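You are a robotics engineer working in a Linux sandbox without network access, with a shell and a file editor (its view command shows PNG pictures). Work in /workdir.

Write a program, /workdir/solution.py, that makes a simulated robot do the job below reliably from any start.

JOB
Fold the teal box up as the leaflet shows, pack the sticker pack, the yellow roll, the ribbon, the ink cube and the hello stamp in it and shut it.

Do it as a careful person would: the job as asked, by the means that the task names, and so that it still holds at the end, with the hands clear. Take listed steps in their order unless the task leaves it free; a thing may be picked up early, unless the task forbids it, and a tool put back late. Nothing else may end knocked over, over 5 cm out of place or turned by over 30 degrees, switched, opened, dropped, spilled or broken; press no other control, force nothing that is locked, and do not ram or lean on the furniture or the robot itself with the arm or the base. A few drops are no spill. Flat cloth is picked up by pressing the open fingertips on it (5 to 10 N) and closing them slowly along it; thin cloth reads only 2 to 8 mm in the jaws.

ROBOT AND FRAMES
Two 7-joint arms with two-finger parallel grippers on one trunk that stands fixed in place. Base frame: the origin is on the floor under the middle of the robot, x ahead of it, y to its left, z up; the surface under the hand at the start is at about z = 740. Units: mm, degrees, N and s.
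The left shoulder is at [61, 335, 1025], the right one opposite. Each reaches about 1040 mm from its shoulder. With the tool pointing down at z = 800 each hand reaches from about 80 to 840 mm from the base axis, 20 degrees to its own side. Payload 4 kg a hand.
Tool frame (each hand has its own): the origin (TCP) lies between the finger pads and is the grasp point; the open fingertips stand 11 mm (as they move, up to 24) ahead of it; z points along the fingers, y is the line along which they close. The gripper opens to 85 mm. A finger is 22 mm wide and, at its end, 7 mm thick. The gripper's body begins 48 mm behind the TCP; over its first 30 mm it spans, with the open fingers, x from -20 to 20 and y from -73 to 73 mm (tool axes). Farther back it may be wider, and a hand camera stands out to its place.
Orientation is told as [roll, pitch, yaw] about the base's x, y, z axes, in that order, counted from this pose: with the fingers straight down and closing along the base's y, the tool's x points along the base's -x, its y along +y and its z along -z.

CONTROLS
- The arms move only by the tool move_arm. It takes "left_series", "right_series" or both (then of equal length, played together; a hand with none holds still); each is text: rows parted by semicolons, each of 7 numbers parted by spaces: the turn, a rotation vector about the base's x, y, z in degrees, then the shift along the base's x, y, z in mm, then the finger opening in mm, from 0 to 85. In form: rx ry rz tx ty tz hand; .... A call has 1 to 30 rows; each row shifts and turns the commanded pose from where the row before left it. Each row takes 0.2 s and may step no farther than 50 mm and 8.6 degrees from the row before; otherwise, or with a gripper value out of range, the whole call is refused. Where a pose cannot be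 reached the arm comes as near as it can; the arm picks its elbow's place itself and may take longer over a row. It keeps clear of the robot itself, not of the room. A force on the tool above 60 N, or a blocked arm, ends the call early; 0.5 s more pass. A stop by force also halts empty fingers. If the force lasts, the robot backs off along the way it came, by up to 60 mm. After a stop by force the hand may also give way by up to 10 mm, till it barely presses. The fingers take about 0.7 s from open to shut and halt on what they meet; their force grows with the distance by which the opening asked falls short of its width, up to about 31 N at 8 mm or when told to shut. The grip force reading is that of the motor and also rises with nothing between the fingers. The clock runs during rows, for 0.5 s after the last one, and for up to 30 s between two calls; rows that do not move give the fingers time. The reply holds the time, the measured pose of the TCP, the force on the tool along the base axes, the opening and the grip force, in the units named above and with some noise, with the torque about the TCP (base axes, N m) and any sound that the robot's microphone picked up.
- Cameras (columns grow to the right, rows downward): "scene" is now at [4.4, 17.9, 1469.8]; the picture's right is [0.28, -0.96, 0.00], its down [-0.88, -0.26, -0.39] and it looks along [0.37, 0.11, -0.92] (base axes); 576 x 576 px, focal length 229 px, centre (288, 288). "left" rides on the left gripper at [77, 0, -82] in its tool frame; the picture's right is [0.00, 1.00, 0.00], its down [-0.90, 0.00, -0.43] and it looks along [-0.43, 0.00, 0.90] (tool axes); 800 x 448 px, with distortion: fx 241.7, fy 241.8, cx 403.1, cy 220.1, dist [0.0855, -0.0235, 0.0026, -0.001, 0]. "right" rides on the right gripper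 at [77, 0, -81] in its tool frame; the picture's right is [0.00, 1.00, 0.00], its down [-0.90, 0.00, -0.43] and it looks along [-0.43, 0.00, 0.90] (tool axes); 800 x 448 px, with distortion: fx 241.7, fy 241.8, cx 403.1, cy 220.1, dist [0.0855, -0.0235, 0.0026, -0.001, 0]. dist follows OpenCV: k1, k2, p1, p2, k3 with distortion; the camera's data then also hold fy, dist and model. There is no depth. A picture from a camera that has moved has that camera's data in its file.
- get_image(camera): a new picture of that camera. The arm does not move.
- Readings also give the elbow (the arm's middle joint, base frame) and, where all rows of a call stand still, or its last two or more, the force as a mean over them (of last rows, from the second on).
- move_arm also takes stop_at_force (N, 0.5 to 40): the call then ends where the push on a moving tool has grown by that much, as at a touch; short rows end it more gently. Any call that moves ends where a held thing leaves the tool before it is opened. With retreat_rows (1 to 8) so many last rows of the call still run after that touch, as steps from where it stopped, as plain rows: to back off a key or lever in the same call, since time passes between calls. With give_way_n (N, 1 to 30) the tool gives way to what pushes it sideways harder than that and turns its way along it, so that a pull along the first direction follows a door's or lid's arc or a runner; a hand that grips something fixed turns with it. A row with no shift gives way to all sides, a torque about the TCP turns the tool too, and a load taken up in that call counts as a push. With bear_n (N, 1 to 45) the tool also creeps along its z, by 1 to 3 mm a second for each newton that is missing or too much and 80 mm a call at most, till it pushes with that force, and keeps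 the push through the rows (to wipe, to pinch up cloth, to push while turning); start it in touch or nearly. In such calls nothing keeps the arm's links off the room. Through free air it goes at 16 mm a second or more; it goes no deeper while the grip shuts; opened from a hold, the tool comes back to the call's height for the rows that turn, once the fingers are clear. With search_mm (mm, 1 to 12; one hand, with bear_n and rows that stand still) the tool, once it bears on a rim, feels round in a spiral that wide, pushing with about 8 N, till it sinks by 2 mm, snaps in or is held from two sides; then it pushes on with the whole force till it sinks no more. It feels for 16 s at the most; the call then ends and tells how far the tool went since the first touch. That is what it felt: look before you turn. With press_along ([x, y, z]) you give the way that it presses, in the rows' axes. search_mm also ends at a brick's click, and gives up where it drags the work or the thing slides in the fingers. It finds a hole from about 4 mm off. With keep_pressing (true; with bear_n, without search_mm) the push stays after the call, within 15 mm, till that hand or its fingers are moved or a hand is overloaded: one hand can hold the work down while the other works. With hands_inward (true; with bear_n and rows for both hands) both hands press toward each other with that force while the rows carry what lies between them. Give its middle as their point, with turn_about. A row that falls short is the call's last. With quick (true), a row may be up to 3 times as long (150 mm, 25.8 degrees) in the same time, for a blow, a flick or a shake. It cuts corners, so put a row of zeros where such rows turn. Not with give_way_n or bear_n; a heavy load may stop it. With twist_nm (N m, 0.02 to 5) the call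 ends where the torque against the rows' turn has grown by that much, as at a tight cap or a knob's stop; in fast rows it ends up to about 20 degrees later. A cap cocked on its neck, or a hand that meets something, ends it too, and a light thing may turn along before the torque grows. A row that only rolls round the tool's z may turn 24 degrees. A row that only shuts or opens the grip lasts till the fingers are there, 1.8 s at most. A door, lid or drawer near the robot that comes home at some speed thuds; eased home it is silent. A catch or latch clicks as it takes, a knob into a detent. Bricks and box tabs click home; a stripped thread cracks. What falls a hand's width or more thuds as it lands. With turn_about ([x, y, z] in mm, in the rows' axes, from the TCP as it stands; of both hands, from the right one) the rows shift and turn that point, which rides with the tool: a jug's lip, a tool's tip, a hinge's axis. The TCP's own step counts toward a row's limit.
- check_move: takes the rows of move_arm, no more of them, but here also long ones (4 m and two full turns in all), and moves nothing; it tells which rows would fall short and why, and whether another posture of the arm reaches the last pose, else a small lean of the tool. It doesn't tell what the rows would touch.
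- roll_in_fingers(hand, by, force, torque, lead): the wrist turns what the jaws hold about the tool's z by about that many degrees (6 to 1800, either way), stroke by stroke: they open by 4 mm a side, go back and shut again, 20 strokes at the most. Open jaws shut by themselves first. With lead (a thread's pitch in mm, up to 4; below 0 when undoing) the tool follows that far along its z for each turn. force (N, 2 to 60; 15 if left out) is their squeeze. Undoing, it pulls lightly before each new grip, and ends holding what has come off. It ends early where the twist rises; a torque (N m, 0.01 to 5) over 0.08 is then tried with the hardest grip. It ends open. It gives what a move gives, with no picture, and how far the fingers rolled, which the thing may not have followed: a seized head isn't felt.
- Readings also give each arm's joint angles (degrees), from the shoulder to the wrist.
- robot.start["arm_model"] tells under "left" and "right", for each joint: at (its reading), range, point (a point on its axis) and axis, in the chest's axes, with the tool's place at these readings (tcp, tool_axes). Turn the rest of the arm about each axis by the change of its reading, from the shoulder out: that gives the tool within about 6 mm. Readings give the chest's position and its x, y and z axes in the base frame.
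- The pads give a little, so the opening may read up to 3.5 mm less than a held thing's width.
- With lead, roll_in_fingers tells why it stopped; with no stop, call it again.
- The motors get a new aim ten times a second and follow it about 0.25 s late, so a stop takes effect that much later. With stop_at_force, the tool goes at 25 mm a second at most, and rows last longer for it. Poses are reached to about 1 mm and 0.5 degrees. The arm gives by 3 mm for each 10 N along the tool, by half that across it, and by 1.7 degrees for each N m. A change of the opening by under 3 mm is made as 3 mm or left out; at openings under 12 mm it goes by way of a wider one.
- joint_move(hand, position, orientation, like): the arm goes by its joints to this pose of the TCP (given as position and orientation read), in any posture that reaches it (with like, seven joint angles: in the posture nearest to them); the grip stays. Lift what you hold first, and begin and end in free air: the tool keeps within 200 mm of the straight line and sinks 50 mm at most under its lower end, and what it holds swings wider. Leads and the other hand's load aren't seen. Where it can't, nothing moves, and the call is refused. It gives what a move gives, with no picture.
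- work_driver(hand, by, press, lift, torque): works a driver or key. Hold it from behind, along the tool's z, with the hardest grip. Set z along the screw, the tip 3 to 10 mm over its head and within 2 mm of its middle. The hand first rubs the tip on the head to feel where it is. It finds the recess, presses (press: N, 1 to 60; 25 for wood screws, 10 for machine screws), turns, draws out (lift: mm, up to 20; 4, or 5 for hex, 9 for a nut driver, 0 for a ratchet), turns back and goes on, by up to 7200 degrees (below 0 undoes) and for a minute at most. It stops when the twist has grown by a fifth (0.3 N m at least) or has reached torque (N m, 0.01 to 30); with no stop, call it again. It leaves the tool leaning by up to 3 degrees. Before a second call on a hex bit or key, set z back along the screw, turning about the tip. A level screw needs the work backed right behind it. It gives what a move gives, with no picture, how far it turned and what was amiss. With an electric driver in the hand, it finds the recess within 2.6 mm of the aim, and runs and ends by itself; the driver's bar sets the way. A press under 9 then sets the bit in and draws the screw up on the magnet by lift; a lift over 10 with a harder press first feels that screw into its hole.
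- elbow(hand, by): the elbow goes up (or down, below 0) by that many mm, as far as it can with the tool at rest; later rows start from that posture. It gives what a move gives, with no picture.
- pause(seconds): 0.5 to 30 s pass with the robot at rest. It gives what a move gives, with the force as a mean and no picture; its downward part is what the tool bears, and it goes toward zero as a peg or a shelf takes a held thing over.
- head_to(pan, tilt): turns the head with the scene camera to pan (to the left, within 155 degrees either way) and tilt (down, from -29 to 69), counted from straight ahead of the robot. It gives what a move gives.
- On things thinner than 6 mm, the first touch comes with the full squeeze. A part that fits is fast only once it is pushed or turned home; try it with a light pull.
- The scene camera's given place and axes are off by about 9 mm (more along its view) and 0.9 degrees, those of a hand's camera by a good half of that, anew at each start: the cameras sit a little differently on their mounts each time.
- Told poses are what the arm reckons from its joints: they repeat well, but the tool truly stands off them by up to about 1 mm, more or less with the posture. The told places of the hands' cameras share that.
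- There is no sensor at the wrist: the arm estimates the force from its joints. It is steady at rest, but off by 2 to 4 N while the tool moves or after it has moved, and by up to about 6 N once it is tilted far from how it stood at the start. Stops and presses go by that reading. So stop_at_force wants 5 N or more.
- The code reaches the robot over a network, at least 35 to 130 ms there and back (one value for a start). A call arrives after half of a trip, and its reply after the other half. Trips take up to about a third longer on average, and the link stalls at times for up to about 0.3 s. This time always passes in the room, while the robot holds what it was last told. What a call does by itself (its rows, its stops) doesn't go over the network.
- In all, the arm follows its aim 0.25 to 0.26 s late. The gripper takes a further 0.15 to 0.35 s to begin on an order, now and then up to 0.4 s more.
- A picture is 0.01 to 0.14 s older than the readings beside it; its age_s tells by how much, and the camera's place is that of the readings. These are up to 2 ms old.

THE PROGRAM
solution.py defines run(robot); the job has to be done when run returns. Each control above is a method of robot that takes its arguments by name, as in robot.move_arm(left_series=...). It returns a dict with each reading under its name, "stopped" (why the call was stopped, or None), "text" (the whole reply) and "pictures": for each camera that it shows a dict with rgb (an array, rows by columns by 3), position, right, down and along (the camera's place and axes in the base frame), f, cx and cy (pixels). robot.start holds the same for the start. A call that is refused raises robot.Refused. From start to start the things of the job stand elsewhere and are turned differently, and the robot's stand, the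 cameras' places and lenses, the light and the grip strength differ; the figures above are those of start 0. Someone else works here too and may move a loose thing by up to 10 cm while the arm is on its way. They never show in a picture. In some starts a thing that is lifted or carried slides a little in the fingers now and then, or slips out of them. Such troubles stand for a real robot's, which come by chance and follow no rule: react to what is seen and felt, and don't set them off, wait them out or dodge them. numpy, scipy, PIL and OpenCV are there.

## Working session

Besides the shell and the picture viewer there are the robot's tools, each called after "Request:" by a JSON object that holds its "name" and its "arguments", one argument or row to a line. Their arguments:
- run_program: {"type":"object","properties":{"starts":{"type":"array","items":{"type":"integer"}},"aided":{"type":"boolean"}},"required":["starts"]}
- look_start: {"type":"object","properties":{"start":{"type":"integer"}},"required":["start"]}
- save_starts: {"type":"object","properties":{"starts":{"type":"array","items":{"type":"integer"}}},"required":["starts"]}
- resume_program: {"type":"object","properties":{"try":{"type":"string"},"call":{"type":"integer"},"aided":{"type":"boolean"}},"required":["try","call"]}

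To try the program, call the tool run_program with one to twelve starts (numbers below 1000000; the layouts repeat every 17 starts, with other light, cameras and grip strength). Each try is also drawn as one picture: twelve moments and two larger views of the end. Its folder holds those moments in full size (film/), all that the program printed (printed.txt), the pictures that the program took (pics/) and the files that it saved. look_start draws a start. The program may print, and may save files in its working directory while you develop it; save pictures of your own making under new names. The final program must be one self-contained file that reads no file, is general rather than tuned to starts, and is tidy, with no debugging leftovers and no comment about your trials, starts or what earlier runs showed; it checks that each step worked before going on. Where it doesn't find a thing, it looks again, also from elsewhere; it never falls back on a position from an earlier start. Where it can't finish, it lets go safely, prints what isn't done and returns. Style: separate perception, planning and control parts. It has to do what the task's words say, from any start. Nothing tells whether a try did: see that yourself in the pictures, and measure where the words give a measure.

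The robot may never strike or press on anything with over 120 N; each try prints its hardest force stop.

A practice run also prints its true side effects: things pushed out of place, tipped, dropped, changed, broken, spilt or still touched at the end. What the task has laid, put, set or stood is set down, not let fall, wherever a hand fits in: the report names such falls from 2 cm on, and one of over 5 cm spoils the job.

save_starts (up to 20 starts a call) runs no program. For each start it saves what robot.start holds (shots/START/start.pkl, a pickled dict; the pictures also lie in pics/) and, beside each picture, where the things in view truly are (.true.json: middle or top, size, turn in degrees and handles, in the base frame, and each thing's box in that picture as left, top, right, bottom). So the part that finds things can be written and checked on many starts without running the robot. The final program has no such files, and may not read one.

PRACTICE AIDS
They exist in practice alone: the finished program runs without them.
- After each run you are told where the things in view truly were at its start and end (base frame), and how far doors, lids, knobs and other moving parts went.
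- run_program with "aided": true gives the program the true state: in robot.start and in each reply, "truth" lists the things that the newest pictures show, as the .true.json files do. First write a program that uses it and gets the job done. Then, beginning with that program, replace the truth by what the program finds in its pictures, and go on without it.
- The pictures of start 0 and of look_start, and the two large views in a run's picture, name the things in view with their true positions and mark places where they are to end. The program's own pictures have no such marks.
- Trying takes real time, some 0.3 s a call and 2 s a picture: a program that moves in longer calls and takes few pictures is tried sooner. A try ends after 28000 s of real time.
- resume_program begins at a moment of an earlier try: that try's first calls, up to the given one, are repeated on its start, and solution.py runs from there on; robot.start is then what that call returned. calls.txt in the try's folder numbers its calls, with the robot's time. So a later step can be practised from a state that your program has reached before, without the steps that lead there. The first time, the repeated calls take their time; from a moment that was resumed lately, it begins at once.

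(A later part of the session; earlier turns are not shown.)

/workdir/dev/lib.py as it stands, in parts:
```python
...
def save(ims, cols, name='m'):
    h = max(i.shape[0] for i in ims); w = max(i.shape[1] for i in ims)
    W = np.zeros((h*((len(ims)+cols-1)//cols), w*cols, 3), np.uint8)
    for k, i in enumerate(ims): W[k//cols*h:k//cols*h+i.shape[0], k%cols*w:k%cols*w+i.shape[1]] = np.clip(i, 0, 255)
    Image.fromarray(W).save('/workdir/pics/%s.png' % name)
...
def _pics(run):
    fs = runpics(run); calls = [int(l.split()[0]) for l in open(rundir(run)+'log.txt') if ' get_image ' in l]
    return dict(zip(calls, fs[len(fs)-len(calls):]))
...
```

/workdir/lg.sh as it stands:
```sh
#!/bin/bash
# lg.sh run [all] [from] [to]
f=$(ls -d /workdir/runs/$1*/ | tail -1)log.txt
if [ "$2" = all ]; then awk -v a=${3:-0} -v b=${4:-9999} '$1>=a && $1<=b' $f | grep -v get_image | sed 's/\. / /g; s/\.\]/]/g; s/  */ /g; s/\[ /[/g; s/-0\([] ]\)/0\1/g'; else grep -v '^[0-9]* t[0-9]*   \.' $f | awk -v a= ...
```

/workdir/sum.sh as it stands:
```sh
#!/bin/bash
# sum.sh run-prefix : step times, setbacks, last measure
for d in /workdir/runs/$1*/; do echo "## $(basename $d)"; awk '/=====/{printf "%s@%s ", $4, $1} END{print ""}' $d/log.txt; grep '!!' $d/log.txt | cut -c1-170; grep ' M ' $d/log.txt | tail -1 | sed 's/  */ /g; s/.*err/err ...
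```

Request:
{"name": "run_program", "arguments": {
  "starts": [17,21,23,26,27,28],
  "aided": true
}}

```text
start 17: the program ran to its end; ended at 940 s after 417 calls; force stops 0; side effects: none; picture: runs/057_start17/film.png
truly, at the start (base frame, mm): teal box middle [409.0, -109.0, 741.0], turned 165.0 degrees; sticker pack middle [490.0, 136.0, 748.0], turned -57.0 degrees; teal box inside top [408.0, -110.0, 743.0], turned 165.0 degrees; yellow roll middle [479.0, 245.0, 751.0], turned 138.0 degrees; ribbon middle [314.0, 105.0, 749.0], turned -25.0 degrees; ink cube middle [368.0, 170.0, 749.0], turned 170.0 degrees; hello stamp middle [319.0, 334.0, 750.0], turned 14.0 degrees; black thumb nut middle [500.0, 500.0, 867.0], turned -90.0 degrees; white drive gear middle [500.0, 500.0, 853.0], turned -90.0 degrees; brass sleeve middle [500.0, 500.0, 815.0], turned -90.0 degrees; green guide wheel middle [500.0, 500.0, 801.0], turned -90.0 degrees; worn roller middle [500.0, 500.0, 782.0], turned -90.0 degrees; feed spindle leaflet middle [729.0, 500.0, 873.0], turned -90.0 degrees; new roller middle [450.0, 380.0, 754.0], turned -90.0 degrees; teal box left side middle [514.0, -137.0, 741.0], turned to 0.0 degrees (shut 90.0, open 0.0); teal box back wall middle [381.0, -209.0, 741.0], turned to -0.0 degrees (shut 90.0, open 0.0)
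truly, at the end (base frame, mm): teal box middle [410.0, -238.0, 741.0], turned -178.0 degrees; sticker pack middle [378.0, -213.0, 751.0], turned 1.0 degrees; teal box inside top [410.0, -240.0, 743.0], turned -178.0 degrees; yellow roll middle [454.0, -204.0, 754.0], turned 140.0 degrees; ribbon middle [459.0, -268.0, 752.0], turned -23.0 degrees; ink cube middle [364.0, -275.0, 752.0], turned -178.0 degrees; hello stamp middle [369.0, 98.0, 755.0], turned -45.0 degrees; teal box right side middle [323.0, -241.0, 764.0], turned to 88.7 degrees (shut 90.0, open 0.0); teal box wall top middle [408.0, -160.0, 787.0], turned to 80.5 degrees (shut 90.0, open 0.0); teal box right front ear middle [350.0, -162.0, 765.0], turned to 89.6 degrees (shut 90.0, open 0.0); teal box right back ear middle [351.0, -320.0, 764.0], turned to 86.2 degrees (shut 90.0, open 0.0); teal box lid flap middle [418.0, -472.0, 885.0], turned to 51.3 degrees (shut 90.0, open 0.0); teal box inner wall middle [408.0, -163.0, 765.0], turned to 98.5 degrees (shut 90.0, open 0.0); teal box front wall middle [408.0, -156.0, 764.0], turned to 89.4 degrees (shut 90.0, open 0.0); teal box back wall middle [414.0, -337.0, 756.0], turned to 39.5 degrees (shut 90.0, open 0.0); teal box left front ear middle [466.0, -158.0, 765.0], turned to 89.6 degrees (shut 90.0, open 0.0)
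truly, parts that move: teal box left side turns from 90 (shut) to 0 (open) degrees: 0 at the start, 0 to 147.8 on the way, 88.7 at the end; teal box back wall turns from 90 (shut) to 0 (open) degrees: -0 at the start, -0.1 to 91 on the way, 39.5 at the end; teal box wall top turns from 90 (shut) to 0 (open) degrees: -0 at the start, -0 to 98.2 on the way, 80.5 at the end; teal box inner wall turns from 90 (shut) to 0 (open) degrees: 0 at the start, 0 to 102 on the way, 98.5 at the end; teal box lid turns from 90 (shut) to 0 (open) degrees: 0 at the start, -0.2 to 1.4 on the way, -0.1 at the end; teal box front wall turns from 90 (shut) to 0 (open) degrees: -0 at the start, -0.1 to 108.3 on the way, 89.4 at the end; teal box left lid wing turns from 90 (shut) to 0 (open) degrees: 0 at the start, 0 to 163.8 on the way, 92.6 at the end; teal box right lid wing turns from 90 (shut) to 0 (open) degrees: 0 at the start, 0 to 165.7 on the way, 93.5 at the end
packing the hello stamp: there is no room to take it
packing the hello stamp: it slipped out of the fingers
packing the hello stamp: it is not between the fingers
packing the hello stamp: there is no room to take it
packing the hello stamp: it is not between the fingers
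packing the hello stamp: there is no room to take it
packing the hello stamp: it is not between the fingers
packing the hello stamp: there is no room to take it
Stopped at packing the hello stamp the hello stamp could not be packed

start 21: the program ran to its end; ended at 723 s after 339 calls; force stops 0; side effects: none; picture: runs/057_start21/film.png
truly, at the start (base frame, mm): teal box middle [334.0, -245.0, 741.0], turned 174.0 degrees; sticker pack middle [455.0, 145.0, 748.0], turned -26.0 degrees; teal box inside top [334.0, -247.0, 743.0], turned 174.0 degrees; yellow roll middle [429.0, -4.0, 751.0], turned -74.0 degrees; ribbon middle [294.0, 213.0, 749.0], turned 107.0 degrees; ink cube middle [487.0, 256.0, 749.0], turned -124.0 degrees; hello stamp middle [365.0, 143.0, 750.0], turned -179.0 degrees; teal box leaflet middle [659.0, -166.0, 873.0], turned -84.0 degrees; black thumb nut middle [450.0, 400.0, 867.0], turned -90.0 degrees; white drive gear middle [450.0, 400.0, 853.0], turned -90.0 degrees; ball bearing middle [450.0, 400.0, 829.0], turned -90.0 degrees; teal box left front ear middle [453.0, -150.0, 741.0], turned to -0.0 degrees (shut 90.0, open 0.0); brass sleeve middle [450.0, 400.0, 815.0], turned -90.0 degrees; green guide wheel middle [450.0, 400.0, 801.0], turned -90.0 degrees; teal box left side middle [443.0, -256.0, 741.0], turned to 0.0 degrees (shut 90.0, open 0.0); worn roller middle [450.0, 400.0, 782.0], turned -90.0 degrees
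truly, at the end (base frame, mm): teal box middle [380.0, -244.0, 741.0], turned -179.0 degrees; teal box inside top [380.0, -246.0, 743.0], turned -179.0 degrees; teal box wall top middle [378.0, -166.0, 787.0], turned to 79.7 degrees (shut 90.0, open 0.0); teal box front wall middle [378.0, -162.0, 764.0], turned to 89.5 degrees (shut 90.0, open 0.0); teal box inner wall middle [378.0, -169.0, 766.0], turned to 99.3 degrees (shut 90.0, open 0.0); teal box lid flap middle [378.0, -174.0, 769.0], turned to 87.6 degrees (shut 90.0, open 0.0); teal box left front ear middle [436.0, -164.0, 764.0], turned to 89.6 degrees (shut 90.0, open 0.0); teal box back wall middle [382.0, -327.0, 764.0], turned to 87.7 degrees (shut 90.0, open 0.0); teal box lid middle [380.0, -251.0, 787.0], turned to 92.0 degrees (shut 90.0, open 0.0); teal box left back ear middle [444.0, -321.0, 764.0], turned to 89.7 degrees (shut 90.0, open 0.0); teal box right lid wing middle [299.0, -250.0, 770.0], turned to 93.5 degrees (shut 90.0, open 0.0); teal box left lid wing middle [462.0, -246.0, 770.0], turned to 92.4 degrees (shut 90.0, open 0.0); teal box right side middle [293.0, -246.0, 764.0], turned to 89.0 degrees (shut 90.0, open 0.0); teal box left side middle [467.0, -242.0, 764.0], turned to 89.0 degrees (shut 90.0, open 0.0); teal box leaflet middle [659.0, -166.0, 873.0], turned -84.0 degrees; new roller middle [400.0, 280.0, 754.0], turned -90.0 degrees
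truly, parts that move: teal box left front ear turns from 90 (shut) to 0 (open) degrees: -0 at the start, -66.2 to 151.2 on the way, 89.6 at the end; teal box left side turns from 90 (shut) to 0 (open) degrees: 0 at the start, 0 to 157.3 on the way, 89 at the end; teal box back wall turns from 90 (shut) to 0 (open) degrees: -0 at the start, -0.8 to 91 on the way, 87.7 at the end; teal box lid turns from 90 (shut) to 0 (open) degrees: 0 at the start, -0.2 to 92 on the way, 92 at the end; teal box inner wall turns from 90 (shut) to 0 (open) degrees: 0 at the start, 0 to 127.6 on the way, 99.3 at the end; teal box left back ear turns from 90 (shut) to 0 (open) degrees: 0 at the start, -66.2 to 159.6 on the way, 89.7 at the end; teal box left lid wing turns from 90 (shut) to 0 (open) degrees: 0 at the start, 0 to 165.4 on the way, 92.4 at the end; teal box wall top turns from 90 (shut) to 0 (open) degrees: -0 at the start, -0 to 81 on the way, 79.7 at the end
done t=722

start 23: the program ran to its end; ended at 892 s after 399 calls; force stops 0; side effects: none; picture: runs/057_start23/film.png
truly, at the start (base frame, mm): teal box middle [420.0, -298.0, 741.0], turned 169.0 degrees; sticker pack middle [594.0, -22.0, 748.0], turned -63.0 degrees; teal box inside top [420.0, -300.0, 743.0], turned 169.0 degrees; yellow roll middle [438.0, 22.0, 751.0], turned -90.0 degrees; ribbon middle [494.0, -77.0, 749.0], turned -168.0 degrees; ink cube middle [692.0, 47.0, 749.0], turned 15.0 degrees; hello stamp middle [509.0, 117.0, 750.0], turned 163.0 degrees; teal box left side middle [528.0, -319.0, 741.0], turned to 0.0 degrees (shut 90.0, open 0.0); teal box left back ear middle [508.0, -421.0, 741.0], turned to 0.0 degrees (shut 90.0, open 0.0); teal box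 left front ear middle [548.0, -214.0, 741.0], turned to -0.0 degrees (shut 90.0, open 0.0); teal box back wall middle [401.0, -401.0, 741.0], turned to -0.0 degrees (shut 90.0, open 0.0); teal box leaflet middle [777.0, -305.0, 873.0], turned -90.0 degrees; black thumb nut middle [550.0, 300.0, 867.0], turned -90.0 degrees; teal box front wall middle [440.0, -196.0, 741.0], turned to -0.0 degrees (shut 90.0, open 0.0); white drive gear middle [550.0, 300.0, 853.0], turned -90.0 degrees; orange collar middle [550.0, 300.0, 841.0], turned -90.0 degrees
truly, at the end (base frame, mm): teal box middle [443.0, -229.0, 741.0], turned -177.0 degrees; teal box inside top [444.0, -230.0, 743.0], turned -177.0 degrees; teal box wall top middle [439.0, -150.0, 787.0], turned to 78.7 degrees (shut 90.0, open 0.0); teal box front wall middle [439.0, -147.0, 764.0], turned to 89.5 degrees (shut 90.0, open 0.0); teal box lid flap middle [440.0, -158.0, 770.0], turned to 87.3 degrees (shut 90.0, open 0.0); teal box inner wall middle [439.0, -154.0, 766.0], turned to 100.2 degrees (shut 90.0, open 0.0); teal box left front ear middle [497.0, -147.0, 765.0], turned to 89.6 degrees (shut 90.0, open 0.0); teal box back wall middle [448.0, -311.0, 764.0], turned to 87.2 degrees (shut 90.0, open 0.0); teal box lid middle [444.0, -236.0, 787.0], turned to 92.1 degrees (shut 90.0, open 0.0); teal box left back ear middle [509.0, -304.0, 764.0], turned to 89.3 degrees (shut 90.0, open 0.0); teal box right lid wing middle [362.0, -237.0, 770.0], turned to 91.5 degrees (shut 90.0, open 0.0); teal box left lid wing middle [523.0, -228.0, 770.0], turned to 98.3 degrees (shut 90.0, open 0.0); teal box right side middle [357.0, -233.0, 764.0], turned to 89.0 degrees (shut 90.0, open 0.0); teal box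 left side middle [530.0, -224.0, 764.0], turned to 89.0 degrees (shut 90.0, open 0.0); new roller middle [500.0, 180.0, 754.0], turned -90.0 degrees; teal box leaflet middle [777.0, -305.0, 873.0], turned -90.0 degrees
truly, parts that move: teal box left side turns from 90 (shut) to 0 (open) degrees: 0 at the start, 0 to 155.4 on the way, 89 at the end; teal box left back ear turns from 90 (shut) to 0 (open) degrees: 0 at the start, -59.8 to 159.6 on the way, 89.3 at the end; teal box left front ear turns from 90 (shut) to 0 (open) degrees: -0 at the start, -59.9 to 151.4 on the way, 89.6 at the end; teal box back wall turns from 90 (shut) to 0 (open) degrees: -0 at the start, -0.2 to 91.3 on the way, 87.2 at the end; teal box front wall turns from 90 (shut) to 0 (open) degrees: -0 at the start, -0.1 to 106.3 on the way, 89.5 at the end; teal box lid turns from 90 (shut) to 0 (open) degrees: 0 at the start, -0.2 to 92.1 on the way, 92.1 at the end; teal box inner wall turns from 90 (shut) to 0 (open) degrees: 0 at the start, 0 to 122.9 on the way, 100.2 at the end; teal box wall top turns from 90 (shut) to 0 (open) degrees: -0 at the start, -0 to 81.7 on the way, 78.7 at the end
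packing the ink cube: it slipped out of the fingers
done t=891

start 26: the program ran to its end; ended at 710 s after 327 calls; force stops 0; side effects: none; picture: runs/057_start26/film.png
truly, at the start (base frame, mm): teal box middle [376.0, -192.0, 741.0], turned -176.0 degrees; sticker pack middle [473.0, 83.0, 748.0], turned -174.0 degrees; teal box inside top [376.0, -194.0, 743.0], turned -176.0 degrees; yellow roll middle [307.0, 186.0, 751.0], turned -172.0 degrees; ribbon middle [432.0, 206.0, 749.0], turned -9.0 degrees; ink cube middle [358.0, 81.0, 749.0], turned -38.0 degrees; hello stamp middle [298.0, 79.0, 750.0], turned 76.0 degrees; teal box leaflet middle [664.0, -269.0, 873.0], turned -87.0 degrees; teal box left side middle [485.0, -184.0, 741.0], turned to 0.0 degrees (shut 90.0, open 0.0); teal box left back ear middle [492.0, -288.0, 741.0], turned to 0.0 degrees (shut 90.0, open 0.0); teal box left front ear middle [477.0, -78.0, 741.0], turned to -0.0 degrees (shut 90.0, open 0.0); black thumb nut middle [450.0, 400.0, 867.0], turned -90.0 degrees; teal box back wall middle [384.0, -296.0, 741.0], turned to -0.0 degrees (shut 90.0, open 0.0); white drive gear middle [450.0, 400.0, 853.0], turned -90.0 degrees; orange collar middle [450.0, 400.0, 841.0], turned -90.0 degrees; teal box left lid wing middle [490.0, -390.0, 741.0], turned to 0.0 degrees (shut 90.0, open 0.0)
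truly, at the end (base frame, mm): teal box middle [377.0, -241.0, 741.0], turned 179.0 degrees; teal box inside top [377.0, -243.0, 743.0], turned 179.0 degrees; teal box wall top middle [378.0, -162.0, 787.0], turned to 81.2 degrees (shut 90.0, open 0.0); teal box front wall middle [378.0, -159.0, 764.0], turned to 89.4 degrees (shut 90.0, open 0.0); teal box inner wall middle [378.0, -166.0, 765.0], turned to 97.8 degrees (shut 90.0, open 0.0); teal box lid flap middle [378.0, -170.0, 768.0], turned to 87.3 degrees (shut 90.0, open 0.0); teal box left front ear middle [436.0, -163.0, 764.0], turned to 89.6 degrees (shut 90.0, open 0.0); teal box back wall middle [376.0, -323.0, 764.0], turned to 87.8 degrees (shut 90.0, open 0.0); teal box lid middle [377.0, -248.0, 786.0], turned to 92.3 degrees (shut 90.0, open 0.0); teal box left back ear middle [438.0, -320.0, 764.0], turned to 89.7 degrees (shut 90.0, open 0.0); teal box right lid wing middle [298.0, -244.0, 769.0], turned to 98.9 degrees (shut 90.0, open 0.0); teal box left lid wing middle [459.0, -246.0, 769.0], turned to 90.9 degrees (shut 90.0, open 0.0); teal box right side middle [290.0, -240.0, 764.0], turned to 89.1 degrees (shut 90.0, open 0.0); teal box left side middle [464.0, -242.0, 764.0], turned to 89.1 degrees (shut 90.0, open 0.0); teal box leaflet middle [664.0, -269.0, 873.0], turned -87.0 degrees; new roller middle [400.0, 280.0, 754.0], turned -90.0 degrees
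truly, parts that move: teal box left side turns from 90 (shut) to 0 (open) degrees: 0 at the start, 0 to 151 on the way, 89.1 at the end; teal box left back ear turns from 90 (shut) to 0 (open) degrees: 0 at the start, -44.3 to 156.9 on the way, 89.7 at the end; teal box left front ear turns from 90 (shut) to 0 (open) degrees: -0 at the start, -44.3 to 152.3 on the way, 89.6 at the end; teal box back wall turns from 90 (shut) to 0 (open) degrees: -0 at the start, -0.4 to 91.1 on the way, 87.8 at the end; teal box left lid wing turns from 90 (shut) to 0 (open) degrees: 0 at the start, 0 to 163.2 on the way, 90.9 at the end; teal box lid turns from 90 (shut) to 0 (open) degrees: 0 at the start, -0.3 to 92.3 on the way, 92.3 at the end; teal box inner wall turns from 90 (shut) to 0 (open) degrees: 0 at the start, 0 to 124.4 on the way, 97.8 at the end; teal box right lid wing turns from 90 (shut) to 0 (open) degrees: 0 at the start, 0 to 170.9 on the way, 98.9 at the end
done t=710

start 27: the program ran to its end; ended at 10 s after 5 calls; force stops 0; side effects: none; picture: runs/057_start27/film.png
truly, at the start (base frame, mm): teal box middle [504.0, -100.0, 741.0], turned 147.0 degrees; sticker pack middle [374.0, 97.0, 748.0], turned -100.0 degrees; teal box inside top [503.0, -101.0, 743.0], turned 147.0 degrees; yellow roll middle [621.0, 199.0, 751.0], turned 55.0 degrees; ribbon middle [515.0, 188.0, 749.0], turned -36.0 degrees; ink cube middle [587.0, 317.0, 749.0], turned -132.0 degrees; hello stamp middle [439.0, 265.0, 750.0], turned 104.0 degrees; black thumb nut middle [550.0, 450.0, 867.0], turned -90.0 degrees; white drive gear middle [550.0, 450.0, 853.0], turned -90.0 degrees; orange collar middle [550.0, 450.0, 841.0], turned -90.0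 degrees; ball bearing middle [550.0, 450.0, 829.0], turned -90.0 degrees; brass sleeve middle [550.0, 450.0, 815.0], turned -90.0 degrees; green guide wheel middle [550.0, 450.0, 801.0], turned -90.0 degrees; new roller middle [500.0, 330.0, 754.0], turned -90.0 degrees; worn roller middle [550.0, 450.0, 782.0], turned -90.0 degrees; teal box back wall middle [447.0, -187.0, 741.0], turned to -0.0 degrees (shut 90.0, open 0.0)
truly, at the end (base frame, mm): teal box middle [504.0, -100.0, 741.0], turned 147.0 degrees; sticker pack middle [374.0, 97.0, 748.0], turned -100.0 degrees; teal box inside top [503.0, -101.0, 743.0], turned 147.0 degrees; yellow roll middle [621.0, 199.0, 751.0], turned 55.0 degrees; ribbon middle [515.0, 188.0, 749.0], turned -36.0 degrees; ink cube middle [587.0, 317.0, 749.0], turned -132.0 degrees; hello stamp middle [439.0, 265.0, 750.0], turned 104.0 degrees; teal box lid middle [393.0, -270.0, 741.0], turned to 0.0 degrees (shut 90.0, open 0.0); teal box inner wall middle [589.0, 31.0, 741.0], turned to 0.0 degrees (shut 90.0, open 0.0); teal box back wall middle [447.0, -187.0, 741.0], turned to -0.0 degrees (shut 90.0, open 0.0); teal box wall top middle [575.0, 9.0, 741.0], turned to -0.0 degrees (shut 90.0, open 0.0); teal box front wall middle [561.0, -12.0, 741.0], turned to -0.0 degrees (shut 90.0, open 0.0); teal box right front ear middle [471.0, 49.0, 741.0], turned to -0.0 degrees (shut 90.0, open 0.0); teal box left lid wing middle [474.0, -327.0, 741.0], turned to 0.0 degrees (shut 90.0, open 0.0); teal box right lid wing middle [308.0, -218.0, 741.0], turned to 0.0 degrees (shut 90.0, open 0.0); teal box lid flap middle [341.0, -349.0, 741.0], turned to 0.0 degrees (shut 90.0, open 0.0)
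truly, parts that move: teal box back wall turns from 90 (shut) to 0 (open) degrees: -0 at the start, -0 to -0 on the way, -0 at the end; teal box lid turns from 90 (shut) to 0 (open) degrees: 0 at the start, 0 to 0 on the way, 0 at the end; teal box inner wall turns from 90 (shut) to 0 (open) degrees: 0 at the start, 0 to 0 on the way, 0 at the end; teal box wall top turns from 90 (shut) to 0 (open) degrees: -0 at the start, -0 to -0 on the way, -0 at the end; teal box left lid wing turns from 90 (shut) to 0 (open) degrees: 0 at the start, 0 to 0 on the way, 0 at the end; teal box right lid wing turns from 90 (shut) to 0 (open) degrees: 0 at the start, 0 to 0 on the way, 0 at the end; teal box right front ear turns from 90 (shut) to 0 (open) degrees: -0 at the start, -0 to -0 on the way, -0 at the end; teal box front wall turns from 90 (shut) to 0 (open) degrees: -0 at the start, -0 to -0 on the way, -0 at the end
Stopped at finding the blank a move was refused: row 1 steps farther than a row can; nothing moved

start 28: the program ran to its end; ended at 770 s after 342 calls; force stops 0; side effects: none; picture: runs/057_start28/film.png
truly, at the start (base frame, mm): teal box middle [414.0, -60.0, 741.0], turned -179.0 degrees; sticker pack middle [435.0, 315.0, 748.0], turned 164.0 degrees; teal box inside top [414.0, -61.0, 743.0], turned -179.0 degrees; yellow roll middle [379.0, 222.0, 751.0], turned 50.0 degrees; ribbon middle [534.0, 252.0, 749.0], turned -29.0 degrees; ink cube middle [320.0, 315.0, 749.0], turned 119.0 degrees; hello stamp middle [255.0, 129.0, 750.0], turned 14.0 degrees; black thumb nut middle [450.0, 500.0, 867.0], turned -90.0 degrees; white drive gear middle [450.0, 500.0, 853.0], turned -90.0 degrees; teal box front wall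 middle [411.0, 45.0, 741.0], turned to -0.0 degrees (shut 90.0, open 0.0); teal box wall top middle [411.0, 70.0, 741.0], turned to -0.0 degrees (shut 90.0, open 0.0); teal box right front ear middle [302.0, 44.0, 741.0], turned to -0.0 degrees (shut 90.0, open 0.0); teal box right side middle [305.0, -62.0, 741.0], turned to 0.0 degrees (shut 90.0, open 0.0); brass sleeve middle [450.0, 500.0, 815.0], turned -90.0 degrees; teal box inner wall middle [410.0, 96.0, 741.0], turned to 0.0 degrees (shut 90.0, open 0.0); green guide wheel middle [450.0, 500.0, 801.0], turned -90.0 degrees
truly, at the end (base frame, mm): teal box middle [392.0, -232.0, 741.0], turned -175.0 degrees; teal box inside top [392.0, -234.0, 743.0], turned -175.0 degrees; teal box wall top middle [386.0, -154.0, 787.0], turned to 79.5 degrees (shut 90.0, open 0.0); teal box front wall middle [386.0, -151.0, 764.0], turned to 89.5 degrees (shut 90.0, open 0.0); teal box inner wall middle [386.0, -158.0, 766.0], turned to 99.4 degrees (shut 90.0, open 0.0); teal box lid flap middle [386.0, -162.0, 769.0], turned to 87.5 degrees (shut 90.0, open 0.0); teal box left front ear middle [444.0, -149.0, 764.0], turned to 89.6 degrees (shut 90.0, open 0.0); teal box back wall middle [399.0, -314.0, 764.0], turned to 87.6 degrees (shut 90.0, open 0.0); teal box lid middle [393.0, -239.0, 787.0], turned to 92.1 degrees (shut 90.0, open 0.0); teal box left back ear middle [459.0, -305.0, 764.0], turned to 89.5 degrees (shut 90.0, open 0.0); teal box right lid wing middle [312.0, -242.0, 770.0], turned to 93.7 degrees (shut 90.0, open 0.0); teal box left lid wing middle [474.0, -229.0, 770.0], turned to 90.7 degrees (shut 90.0, open 0.0); teal box left side middle [479.0, -225.0, 764.0], turned to 89.1 degrees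 (shut 90.0, open 0.0); teal box right side middle [305.0, -239.0, 764.0], turned to 89.1 degrees (shut 90.0, open 0.0); teal box leaflet middle [680.0, -11.0, 873.0], turned -91.0 degrees
truly, parts that move: teal box front wall turns from 90 (shut) to 0 (open) degrees: -0 at the start, -0.2 to 90.6 on the way, 89.5 at the end; teal box wall top turns from 90 (shut) to 0 (open) degrees: -0 at the start, -0 to 80.9 on the way, 79.5 at the end; teal box right front ear turns from 90 (shut) to 0 (open) degrees: -0 at the start, -70.1 to 151.4 on the way, 89.6 at the end; teal box right side turns from 90 (shut) to 0 (open) degrees: 0 at the start, 0 to 158.3 on the way, 89.1 at the end; teal box inner wall turns from 90 (shut) to 0 (open) degrees: 0 at the start, 0 to 124.9 on the way, 99.4 at the end; teal box lid turns from 90 (shut) to 0 (open) degrees: 0 at the start, -0.4 to 92.1 on the way, 92.1 at the end; teal box back wall turns from 90 (shut) to 0 (open) degrees: -0 at the start, -0.3 to 91 on the way, 87.6 at the end; teal box left lid wing turns from 90 (shut) to 0 (open) degrees: 0 at the start, 0 to 162.5 on the way, 90.7 at the end
done t=769
```

```bash
cd /workdir; ./lg.sh 057_start27 all 0 10 | cut -c1-420; cat runs/057_start27/calls.txt | cut -c1-400; ./sum.sh 057
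```

```text
0 t0 ===== 0 finding the blank
2 t8 survey 1352 l [-60 156 163] F[-2 0 0] w0.0 r [0 -170 141] F[-1 -1 2] w0.0 front=-0.0 rim=-0.0 inner=0.0 
3 t9 survey 1352 l [-53 153 159] F[-2 1 2] w0.0 r [0 -170 140] F[-1 -1 2] w0.0 front=-0.0 rim=-0.0 inner=0.0 time: 8.8
3 t9 !! Stopped at finding the blank a move was refused: row 1 steps farther than a row can; nothing moved
4 t10 release 1463 l [-53 152 158] F[-1 1 2] w0.0 r [0 -170 151] F[0 -2 -1] w0.0 front=-0.0 rim=-0.0 inner=0.0 
1 0.1 s get_image
2 7.9 s move_arm
3 8.8 s move_arm
4 9.7 s move_arm
## 057_start17
0@0 1@10 2@62 3@108 4@176 5@194 6@251 7@262 8@278 9@293 10@308 11@323 
323 t737 !! packing the hello stamp: there is no room to take it
341 t779 !! packing the hello stamp: it slipped out of the fingers
358 t812 !! packing the hello stamp: it is not between the fingers
365 t822 !! packing the hello stamp: there is no room to take it
381 t860 !! packing the hello stamp: it is not between the fingers
388 t870 !! packing the hello stamp: there is no room to take it
404 t911 !! packing the hello stamp: it is not between the fingers
411 t921 !! packing the hello stamp: there is no room to take it
417 t940 !! Stopped at packing the hello stamp the hello stamp could not be packed
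err [-0.5 0.3 0.2] fs 90/89 ns 89/89 ffe 88/90 fbe 87/86 nfe 85/90 nbe 99/86 front 90/89 rim 81/80 inner 97/98 back 40/40 flap 51/51 fw 92/93 nw 93/94
## 057_start21
0@0 1@11 2@63 3@109 4@151 5@166 6@231 7@242 8@258 9@273 10@288 11@303 12@318 
339 t722 !! done t=722
err [-1.4 -1.1 0. ] fs 90/89 ns 92/89 ffe 83/90 fbe 90/90 nfe 81/90 nbe 115/90 front 89/90 rim 81/80 inner 97/99 back 86/88 lid 91/92 flap 86/88 fw 94/92 nw 96/94
## 057_start23
0@0 1@11 2@64 3@117 4@192 5@219 6@287 7@298 8@314 9@329 10@344 11@363 12@378 
356 t802 !! packing the ink cube: it slipped out of the fingers
399 t891 !! done t=891
err [-0.3 0.1 -0.1] fs 90/89 ns 91/89 ffe 83/90 fbe 88/89 nfe 92/90 nbe 88/89 front 89/90 rim 80/79 inner 97/100 back 87/87 lid 91/92 flap 86/87 fw 98/98 nw 94/92
## 057_start26
0@0 1@11 2@63 3@98 4@140 5@155 6@218 7@229 8@246 9@261 10@276 11@291 12@306 
327 t710 !! done t=710
err [-0.7 -0.7 0.4] fs 91/89 ns 92/89 ffe 84/90 fbe 88/90 nfe 82/90 nbe 88/90 front 89/89 rim 81/81 inner 97/98 back 87/88 lid 93/92 flap 86/87 fw 92/91 nw 99/99
## 057_start27
0@0 
3 t9 !! Stopped at finding the blank a move was refused: row 1 steps farther than a row can; nothing moved
## 057_start28
0@0 1@10 2@62 3@97 4@140 5@156 6@234 7@245 8@261 9@276 10@291 11@306 12@321 
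342 t769 !! done t=769
err [-0.5 -3.2 -0.6] fs 91/89 ns 92/89 ffe 82/90 fbe 88/90 nfe 83/90 nbe 90/90 front 87/90 rim 81/80 inner 97/99 back 88/88 lid 91/92 flap 86/88 fw 92/91 nw 96/94
```

```bash
cd /workdir; W=330 ./lg.sh 057_start17 all 290 420 | sed 's/front=.*inner=[0-9.]*//; s/ fs .*//; s/ r \[.*w0.0//; s/ribbon .*stamp/.. stamp/' | cut -c1-200 | head -90
```

```text
290 t673 unload 1763 l [43 32 33] F[-1 0 2] w53.6  
291 t674 unload 1764 l [43 33 89] F[0 -1 1] w53.6  
292 t676 fly 1276 l [-45 0 150] F[-1 -1 0] w85.2  
293 t676 M 0.80 all 0.80 [409.5 -237.6 2.1] err [-0.5 0.4 0.1]
293 t676 T left roll [43.8 32.7 -2.1] e[-2 0.7 0 ] pack [-32 25.9 -0.6] e[-1.5 0.1 0.5]
293 t676 ===== 9 packing the ribbon
294 t682 fly 1276 l [-86 346 105] F[0 -1 0] w64.5  
295 t682 T left ribbon [-83.3 346.2 -2.1] e[-0.7 0.3 0 ] cube [-27.3 408.6 -12.6] e[-1 -0.3 -0.5]
296 t684 fly 1276 l [-87 346 105] F[-1 0 0] w64.5  
297 t686 pick 1738 l [-87 347 58] F[0 -1 2] w64.5  
298 t687 pick 1739 l [-88 346 30] F[0 -1 1] w64.5  
299 t689 pick 1741 l [-87 346 30] F[0 -1 2] w41.9  
300 t690 place 1749 l [-87 345 66] F[0 -1 0] w41.9  
301 t694 fly 1276 l [43 -33 84] F[-1 -1 0] w41.9  
302 t694 M 0.65 all 0.65 [409.6 -237 2.2] err [-0.4 1 0.2]
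303 t696 place 1755 l [43 -34 84] F[-1 -1 0] w41.9  
304 t699 place 1756 l [43 -34 33] F[1 -1 3] w41.9  
305 t701 unload 1763 l [43 -33 32] F[0 -1 0] w48.7  
306 t702 unload 1764 l [44 -32 91] F[1 0 0] w48.7  
307 t704 fly 1276 l [-45 0 151] F[0 0 1] w85.2  
308 t704 M 0.77 all 0.77 [410.2 -236.4 2.1] err [0.2 1.6 0.1]
308 t704 T left ribbon [46.4 -33 -2.1] e[-1.3 0.3 0 ] roll [43.2 31.5 -2.1] e[-1.8 0.7 0 ] pack [-32.6 24.3 -0.6] e[-1.3 -0.3 0.5]
308 t704 ===== 10 packing the ink cube
309 t712 fly 1276 l [-28 408 106] F[0 -1 1] w55.2  
310 t712 T left cube [-27.3 407.5 -11.1] e[-0.1 -0.2 1 ]
311 t716 fly 1276 l [-27 409 106] F[1 0 1] w55.2  
312 t717 pick 1738 l [-27 408 60] F[-1 -1 0] w55.2  
313 t719 pick 1739 l [-27 408 32] F[1 0 1] w55.2  
314 t721 pick 1741 l [-27 408 32] F[1 0 1] w33.2  
315 t722 place 1749 l [-27 408 68] F[-1 -1 0] w33.2  
316 t726 fly 1276 l [-48 -35 86] F[-1 0 0] w33.2  
317 t726 M 0.58 all 0.58 [409.6 -237.1 1.9] err [-0.4 0.9 -0.1]
318 t728 place 1755 l [-47 -35 86] F[1 0 0] w33.2  
319 t731 place 1756 l [-48 -36 35] F[-2 0 3] w33.2  
320 t732 unload 1763 l [-48 -36 33] F[-1 0 0] w40.0  
321 t734 unload 1764 l [-49 -36 90] F[-1 -1 0] w40.0  
322 t737 fly 1276 l [-45 -1 151] F[0 0 0] w85.2  
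323 t737 M 0.78 all 0.78 [409.8 -237.1 2.1] err [-0.2 0.9 0.1]
323 t737 T left ribbon [46.8 -32.3 -2.1] e[-1.2 0.3 0 ] cube [-47.3 -35.8 -89.1] e[-0.1 0.4 1 ] roll [43.6 32.3 -2.1] e[-1.9 0.8 0 ] pack [-31.8 25.6 -0.6] e[-0.9 0.3 0.5]
323 t737 ===== 11 packing the hello stamp
323 t737 !! packing the hello stamp: there is no room to take it
324 t748 fly 1276 l [0 150 201] F[0 0 0] w0.0  
326 t748 M 0.75 0.64 all 0.71 [410.7 -238.5 2.1] err [0.7 -0.5 0.1]
327 t752 fly 1276 l [-1 151 201] F[-1 0 1] w0.0  
328 t754 fly 1276 l [-45 0 151] F[0 -1 0] w85.2  
329 t754 M 0.82 all 0.82 [409.6 -237 2.2] err [-0.4 1 0.2]
329 t754 T left ribbon [47 -32.2 -2.2] e[-1.2 0.6 0 ] cube [-47.2 -35.6 -89.2] e[-0.2 0.7 1 ] roll [43.7 32.4 -2.2] e[-1.9 1.1 0 ] pack [-32 25.4 -0.7] e[-1.3 0.2 0.5]
330 t756 fly 1276 l [-44 0 151] F[0 0 0] w85.2  
331 t756 M 0.82 all 0.82 [409.7 -237.3 2.1] err [-0.3 0.7 0.1]
331 t756 T left ribbon [47.1 -32.2 -2.1] e[-1.1 0.2 0 ] cube [-47.3 -35.6 -89.1] e[-0.3 0.3 1 ] roll [43.7 32.4 -2.1] e[-1.9 0.7 0 ] pack [-31.8 25.8 -0.6] e[-1.1 0.2 0.5]
332 t762 fly 1276 l [2 799 260] F[-1 0 0] w85.2  
333 t762 T scene .. stamp [-70.8 573.4 9.9] e[-1.5 -0.9 -2 ]
334 t767 fly 1276 l [-66 574 106] F[1 0 0] w52.4  
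335 t767 T left stamp [-69.7 575 11.4] e[-0.5 0.7 -0.5]
336 t769 fly 1276 l [-65 577 106] F[0 0 0] w52.4  
337 t770 pick 1738 l [-65 576 60] F[0 0 1] w52.4  
338 t772 pick 1739 l [-65 576 31] F[0 0 1] w52.4  
339 t774 pick 1741 l [-65 576 31] F[0 0 1] w30.1  
340 t776 place 1749 l [-66 575 68] F[0 -1 -1] w30.1  
341 t779 fly 1276 l [-38 278 68] F[0 0 0] w19.2  stopped in row 14 (left hand): the held thing left the tool; the commanded pose is now the measured one 
341 t779 !! packing the hello stamp: it slipped out of the fingers
342 t780 release 1463 l [-38 279 150] F[0 -1 0] w22.0  
343 t784 fly 1276 l [0 150 200] F[0 -2 1] w0.0  
345 t784 M 0.77 0.66 all 0.72 [410.8 -238.5 2.1] err [0.8 -0.5 0.1]
346 t787 fly 1276 l [-1 151 200] F[0 -1 0] w0.0  
347 t789 fly 1276 l [-45 0 150] F[0 -1 0] w84.9  
348 t789 M 0.82 all 0.82 [409.5 -237.3 2.2] err [-0.5 0.7 0.2]
348 t789 T left ribbon [46.9 -32.3 -2.2] e[-1.4 0.3 0 ] cube [-47.2 -35.6 -90.7] e[-0.3 0.3 -0.5] roll [43.7 32.4 -2.2] e[-2.1 0.7 0 ] pack [-32.1 25.6 -0.7] e[-1.5 0.1 0.5]
349 t791 fly 1276 l [-45 0 150] F[-1 0 0] w84.9  
350 t791 M 0.81 all 0.81 [409.6 -237.2 2.2] err [-0.4 0.8 0.2]
350 t791 T left ribbon [47 -32.4 -2.2] e[-1.2 0.2 0 ] cube [-47 -35.6 -90.7] e[-0.1 0.4 -0.5] roll [43.8 32.2 -2.2] e[-1.9 0.6 0 ] pack [-32.1 25.4 -0.7] e[-1.5 -0.1 0.5]
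351 t798 fly 1276 l [1 799 259] F[2 1 2] w84.9  
352 t798 T scene .. stamp [-25.7 335.4 -48.7] e[3.2 0 1.5]
353 t804 fly 1276 l [-28 339 104] F[0 0 1] w52.1  
354 t804 T left stamp [-30.8 337.3 -45.7] e[-1.9 1.6 4.5]
355 t807 fly 1276 l [-33 341 105] F[0 -1 0] w52.1  
356 t809 pick 1738 l [-33 341 59] F[0 0 1] w52.1  
357 t810 pick 1739 l [-34 340 31] F[0 0 0] w52.1  
358 t812 pick 1741 l [-34 341 31] F[0 0 0] w21.1  
358 t812 !! packing the hello stamp: it is not between the fingers
359 t814 release 1463 l [-34 341 150] F[1 -1 1] w20.8  
360 t817 fly 1276 l [-1 150 199] F[0 0 1] w0.0  
362 t817 M 0.77 0.66 all 0.72 [410.6 -238.8 2.2] err [0.6 -0.8 0.2]
363 t820 fly 1276 l [-2 151 200] F[0 0 1] w0.0  
364 t822 fly 1276 l [-45 -1 149] F[-1 -1 1] w85.2  
365 t822 M 0.82 all 0.82 [409.3 -237.5 2.1] err [-0.7 0.5 0.1]
365 t822 T left ribbon [47.2 -32 -2.1] e[-1.3 0.2 0 ] cube [-47.1 -35.3 -90.6] e[-0.4 0.4 -0.5] roll [43.9 32.8 -2.1] e[-2.1 0.9 0 ] pack [-32.1 26 -0.6] e[-1.8 0.3 0.5]
365 t822 !! packing the hello stamp: there is no room to take it
366 t832 fly 1276 l [0 150 199] F[0 0 0] w0.0  
368 t832 M 0.77 0.65 all 0.72 [410.9 -238.6 2.1] err [0.9 -0.6 0.1]
```

```bash
cd /workdir; grep -v "^[0-9]* t" runs/057_start27/log.txt | cut -c1-400 | head -50; python3 - <<'EOF'
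exec(open('/workdir/dev/lib.py').read())
P = _pics('057_start17')
a = np.array(Image.open(P[354]).convert('RGB')); b = np.array(Image.open(P[335]).convert('RGB')); c = np.array(Image.open(P[352]).convert('RGB'))
save([cv2.resize(a[100:350, 250:550], None, fx=2, fy=2), cv2.resize(b[100:350, 250:550], None, fx=2, fy=2)], 2)
EOF
```

```text
left_position: [546.3, 51.1, 898.7]
left_orientation: [0.2, -0.2, -133.6]
left_ft_force: [-1.0, 1.3, 1.9]
left_moment: [-0.03, 0.0, -0.06]
left_width: 0.0
left_gripper_force: 31.0
left_joint angles: [175.3, -70.1, 89.5, 76.0, 70.7, 94.9, -118.6]
left_elbow: [452.9, 351.1, 1174.1]
left hand out of reach, approached as far as the arm can: row 1 (row 1: joint 1 at its end (1 is at the shoulder); short by 4.0 mm and 2.0 degrees)
right_position: [410.0, -245.7, 880.5]
right_orientation: [-0.2, 0.0, -90.0]
right_ft_force: [-1.2, -0.2, 1.6]
right_moment: [0.08, -0.21, 0.03]
right_width: 0.0
right_gripper_force: 31.1
right_joint angles: [8.1, 20.6, -6.7, 116.4, 3.4, 43.4, 73.1]
right_elbow: [207.1, -315.1, 1419.0]
left joints allow a turn about the tool's z of: [290.0, -50.0]
right joints allow a turn about the tool's z of: [330.0, -170.0]
chest position: [-0.0, 0.1, 1024.9]
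chest axes: [[1.0, 0.0, 0.0], [0.0, 1.0, 0.0], [0.0, 0.0, 1.0]]
head pan, tilt: [3.3, 49.8]
```

View /workdir/pics/m.png

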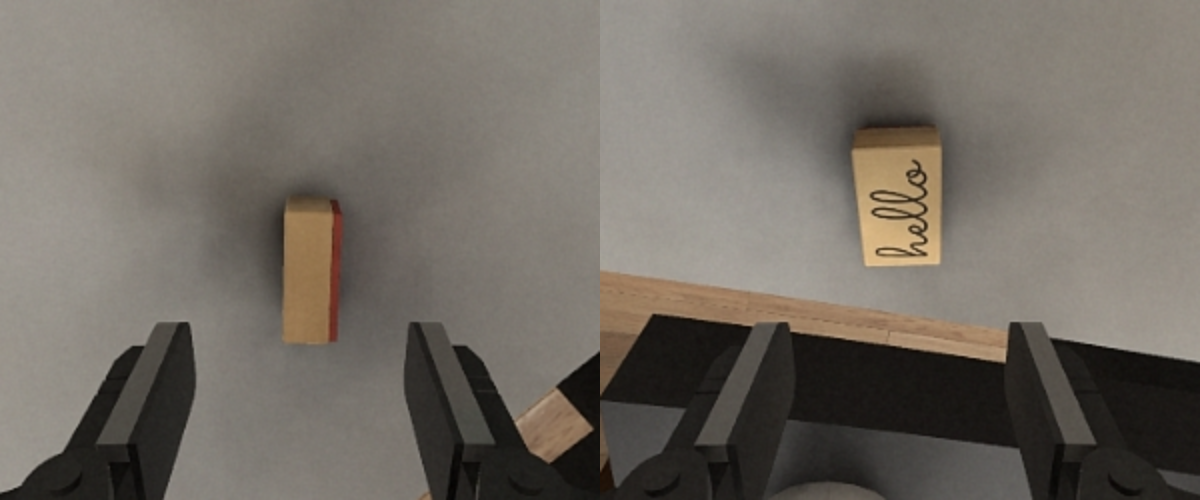

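Request:
{"name": "save_starts", "arguments": {
  "starts": [27]
}}

```text
shots/27: start.pkl, pics/000_scene.true.json, pics/000_right.true.json, pics/000_left.true.json
```

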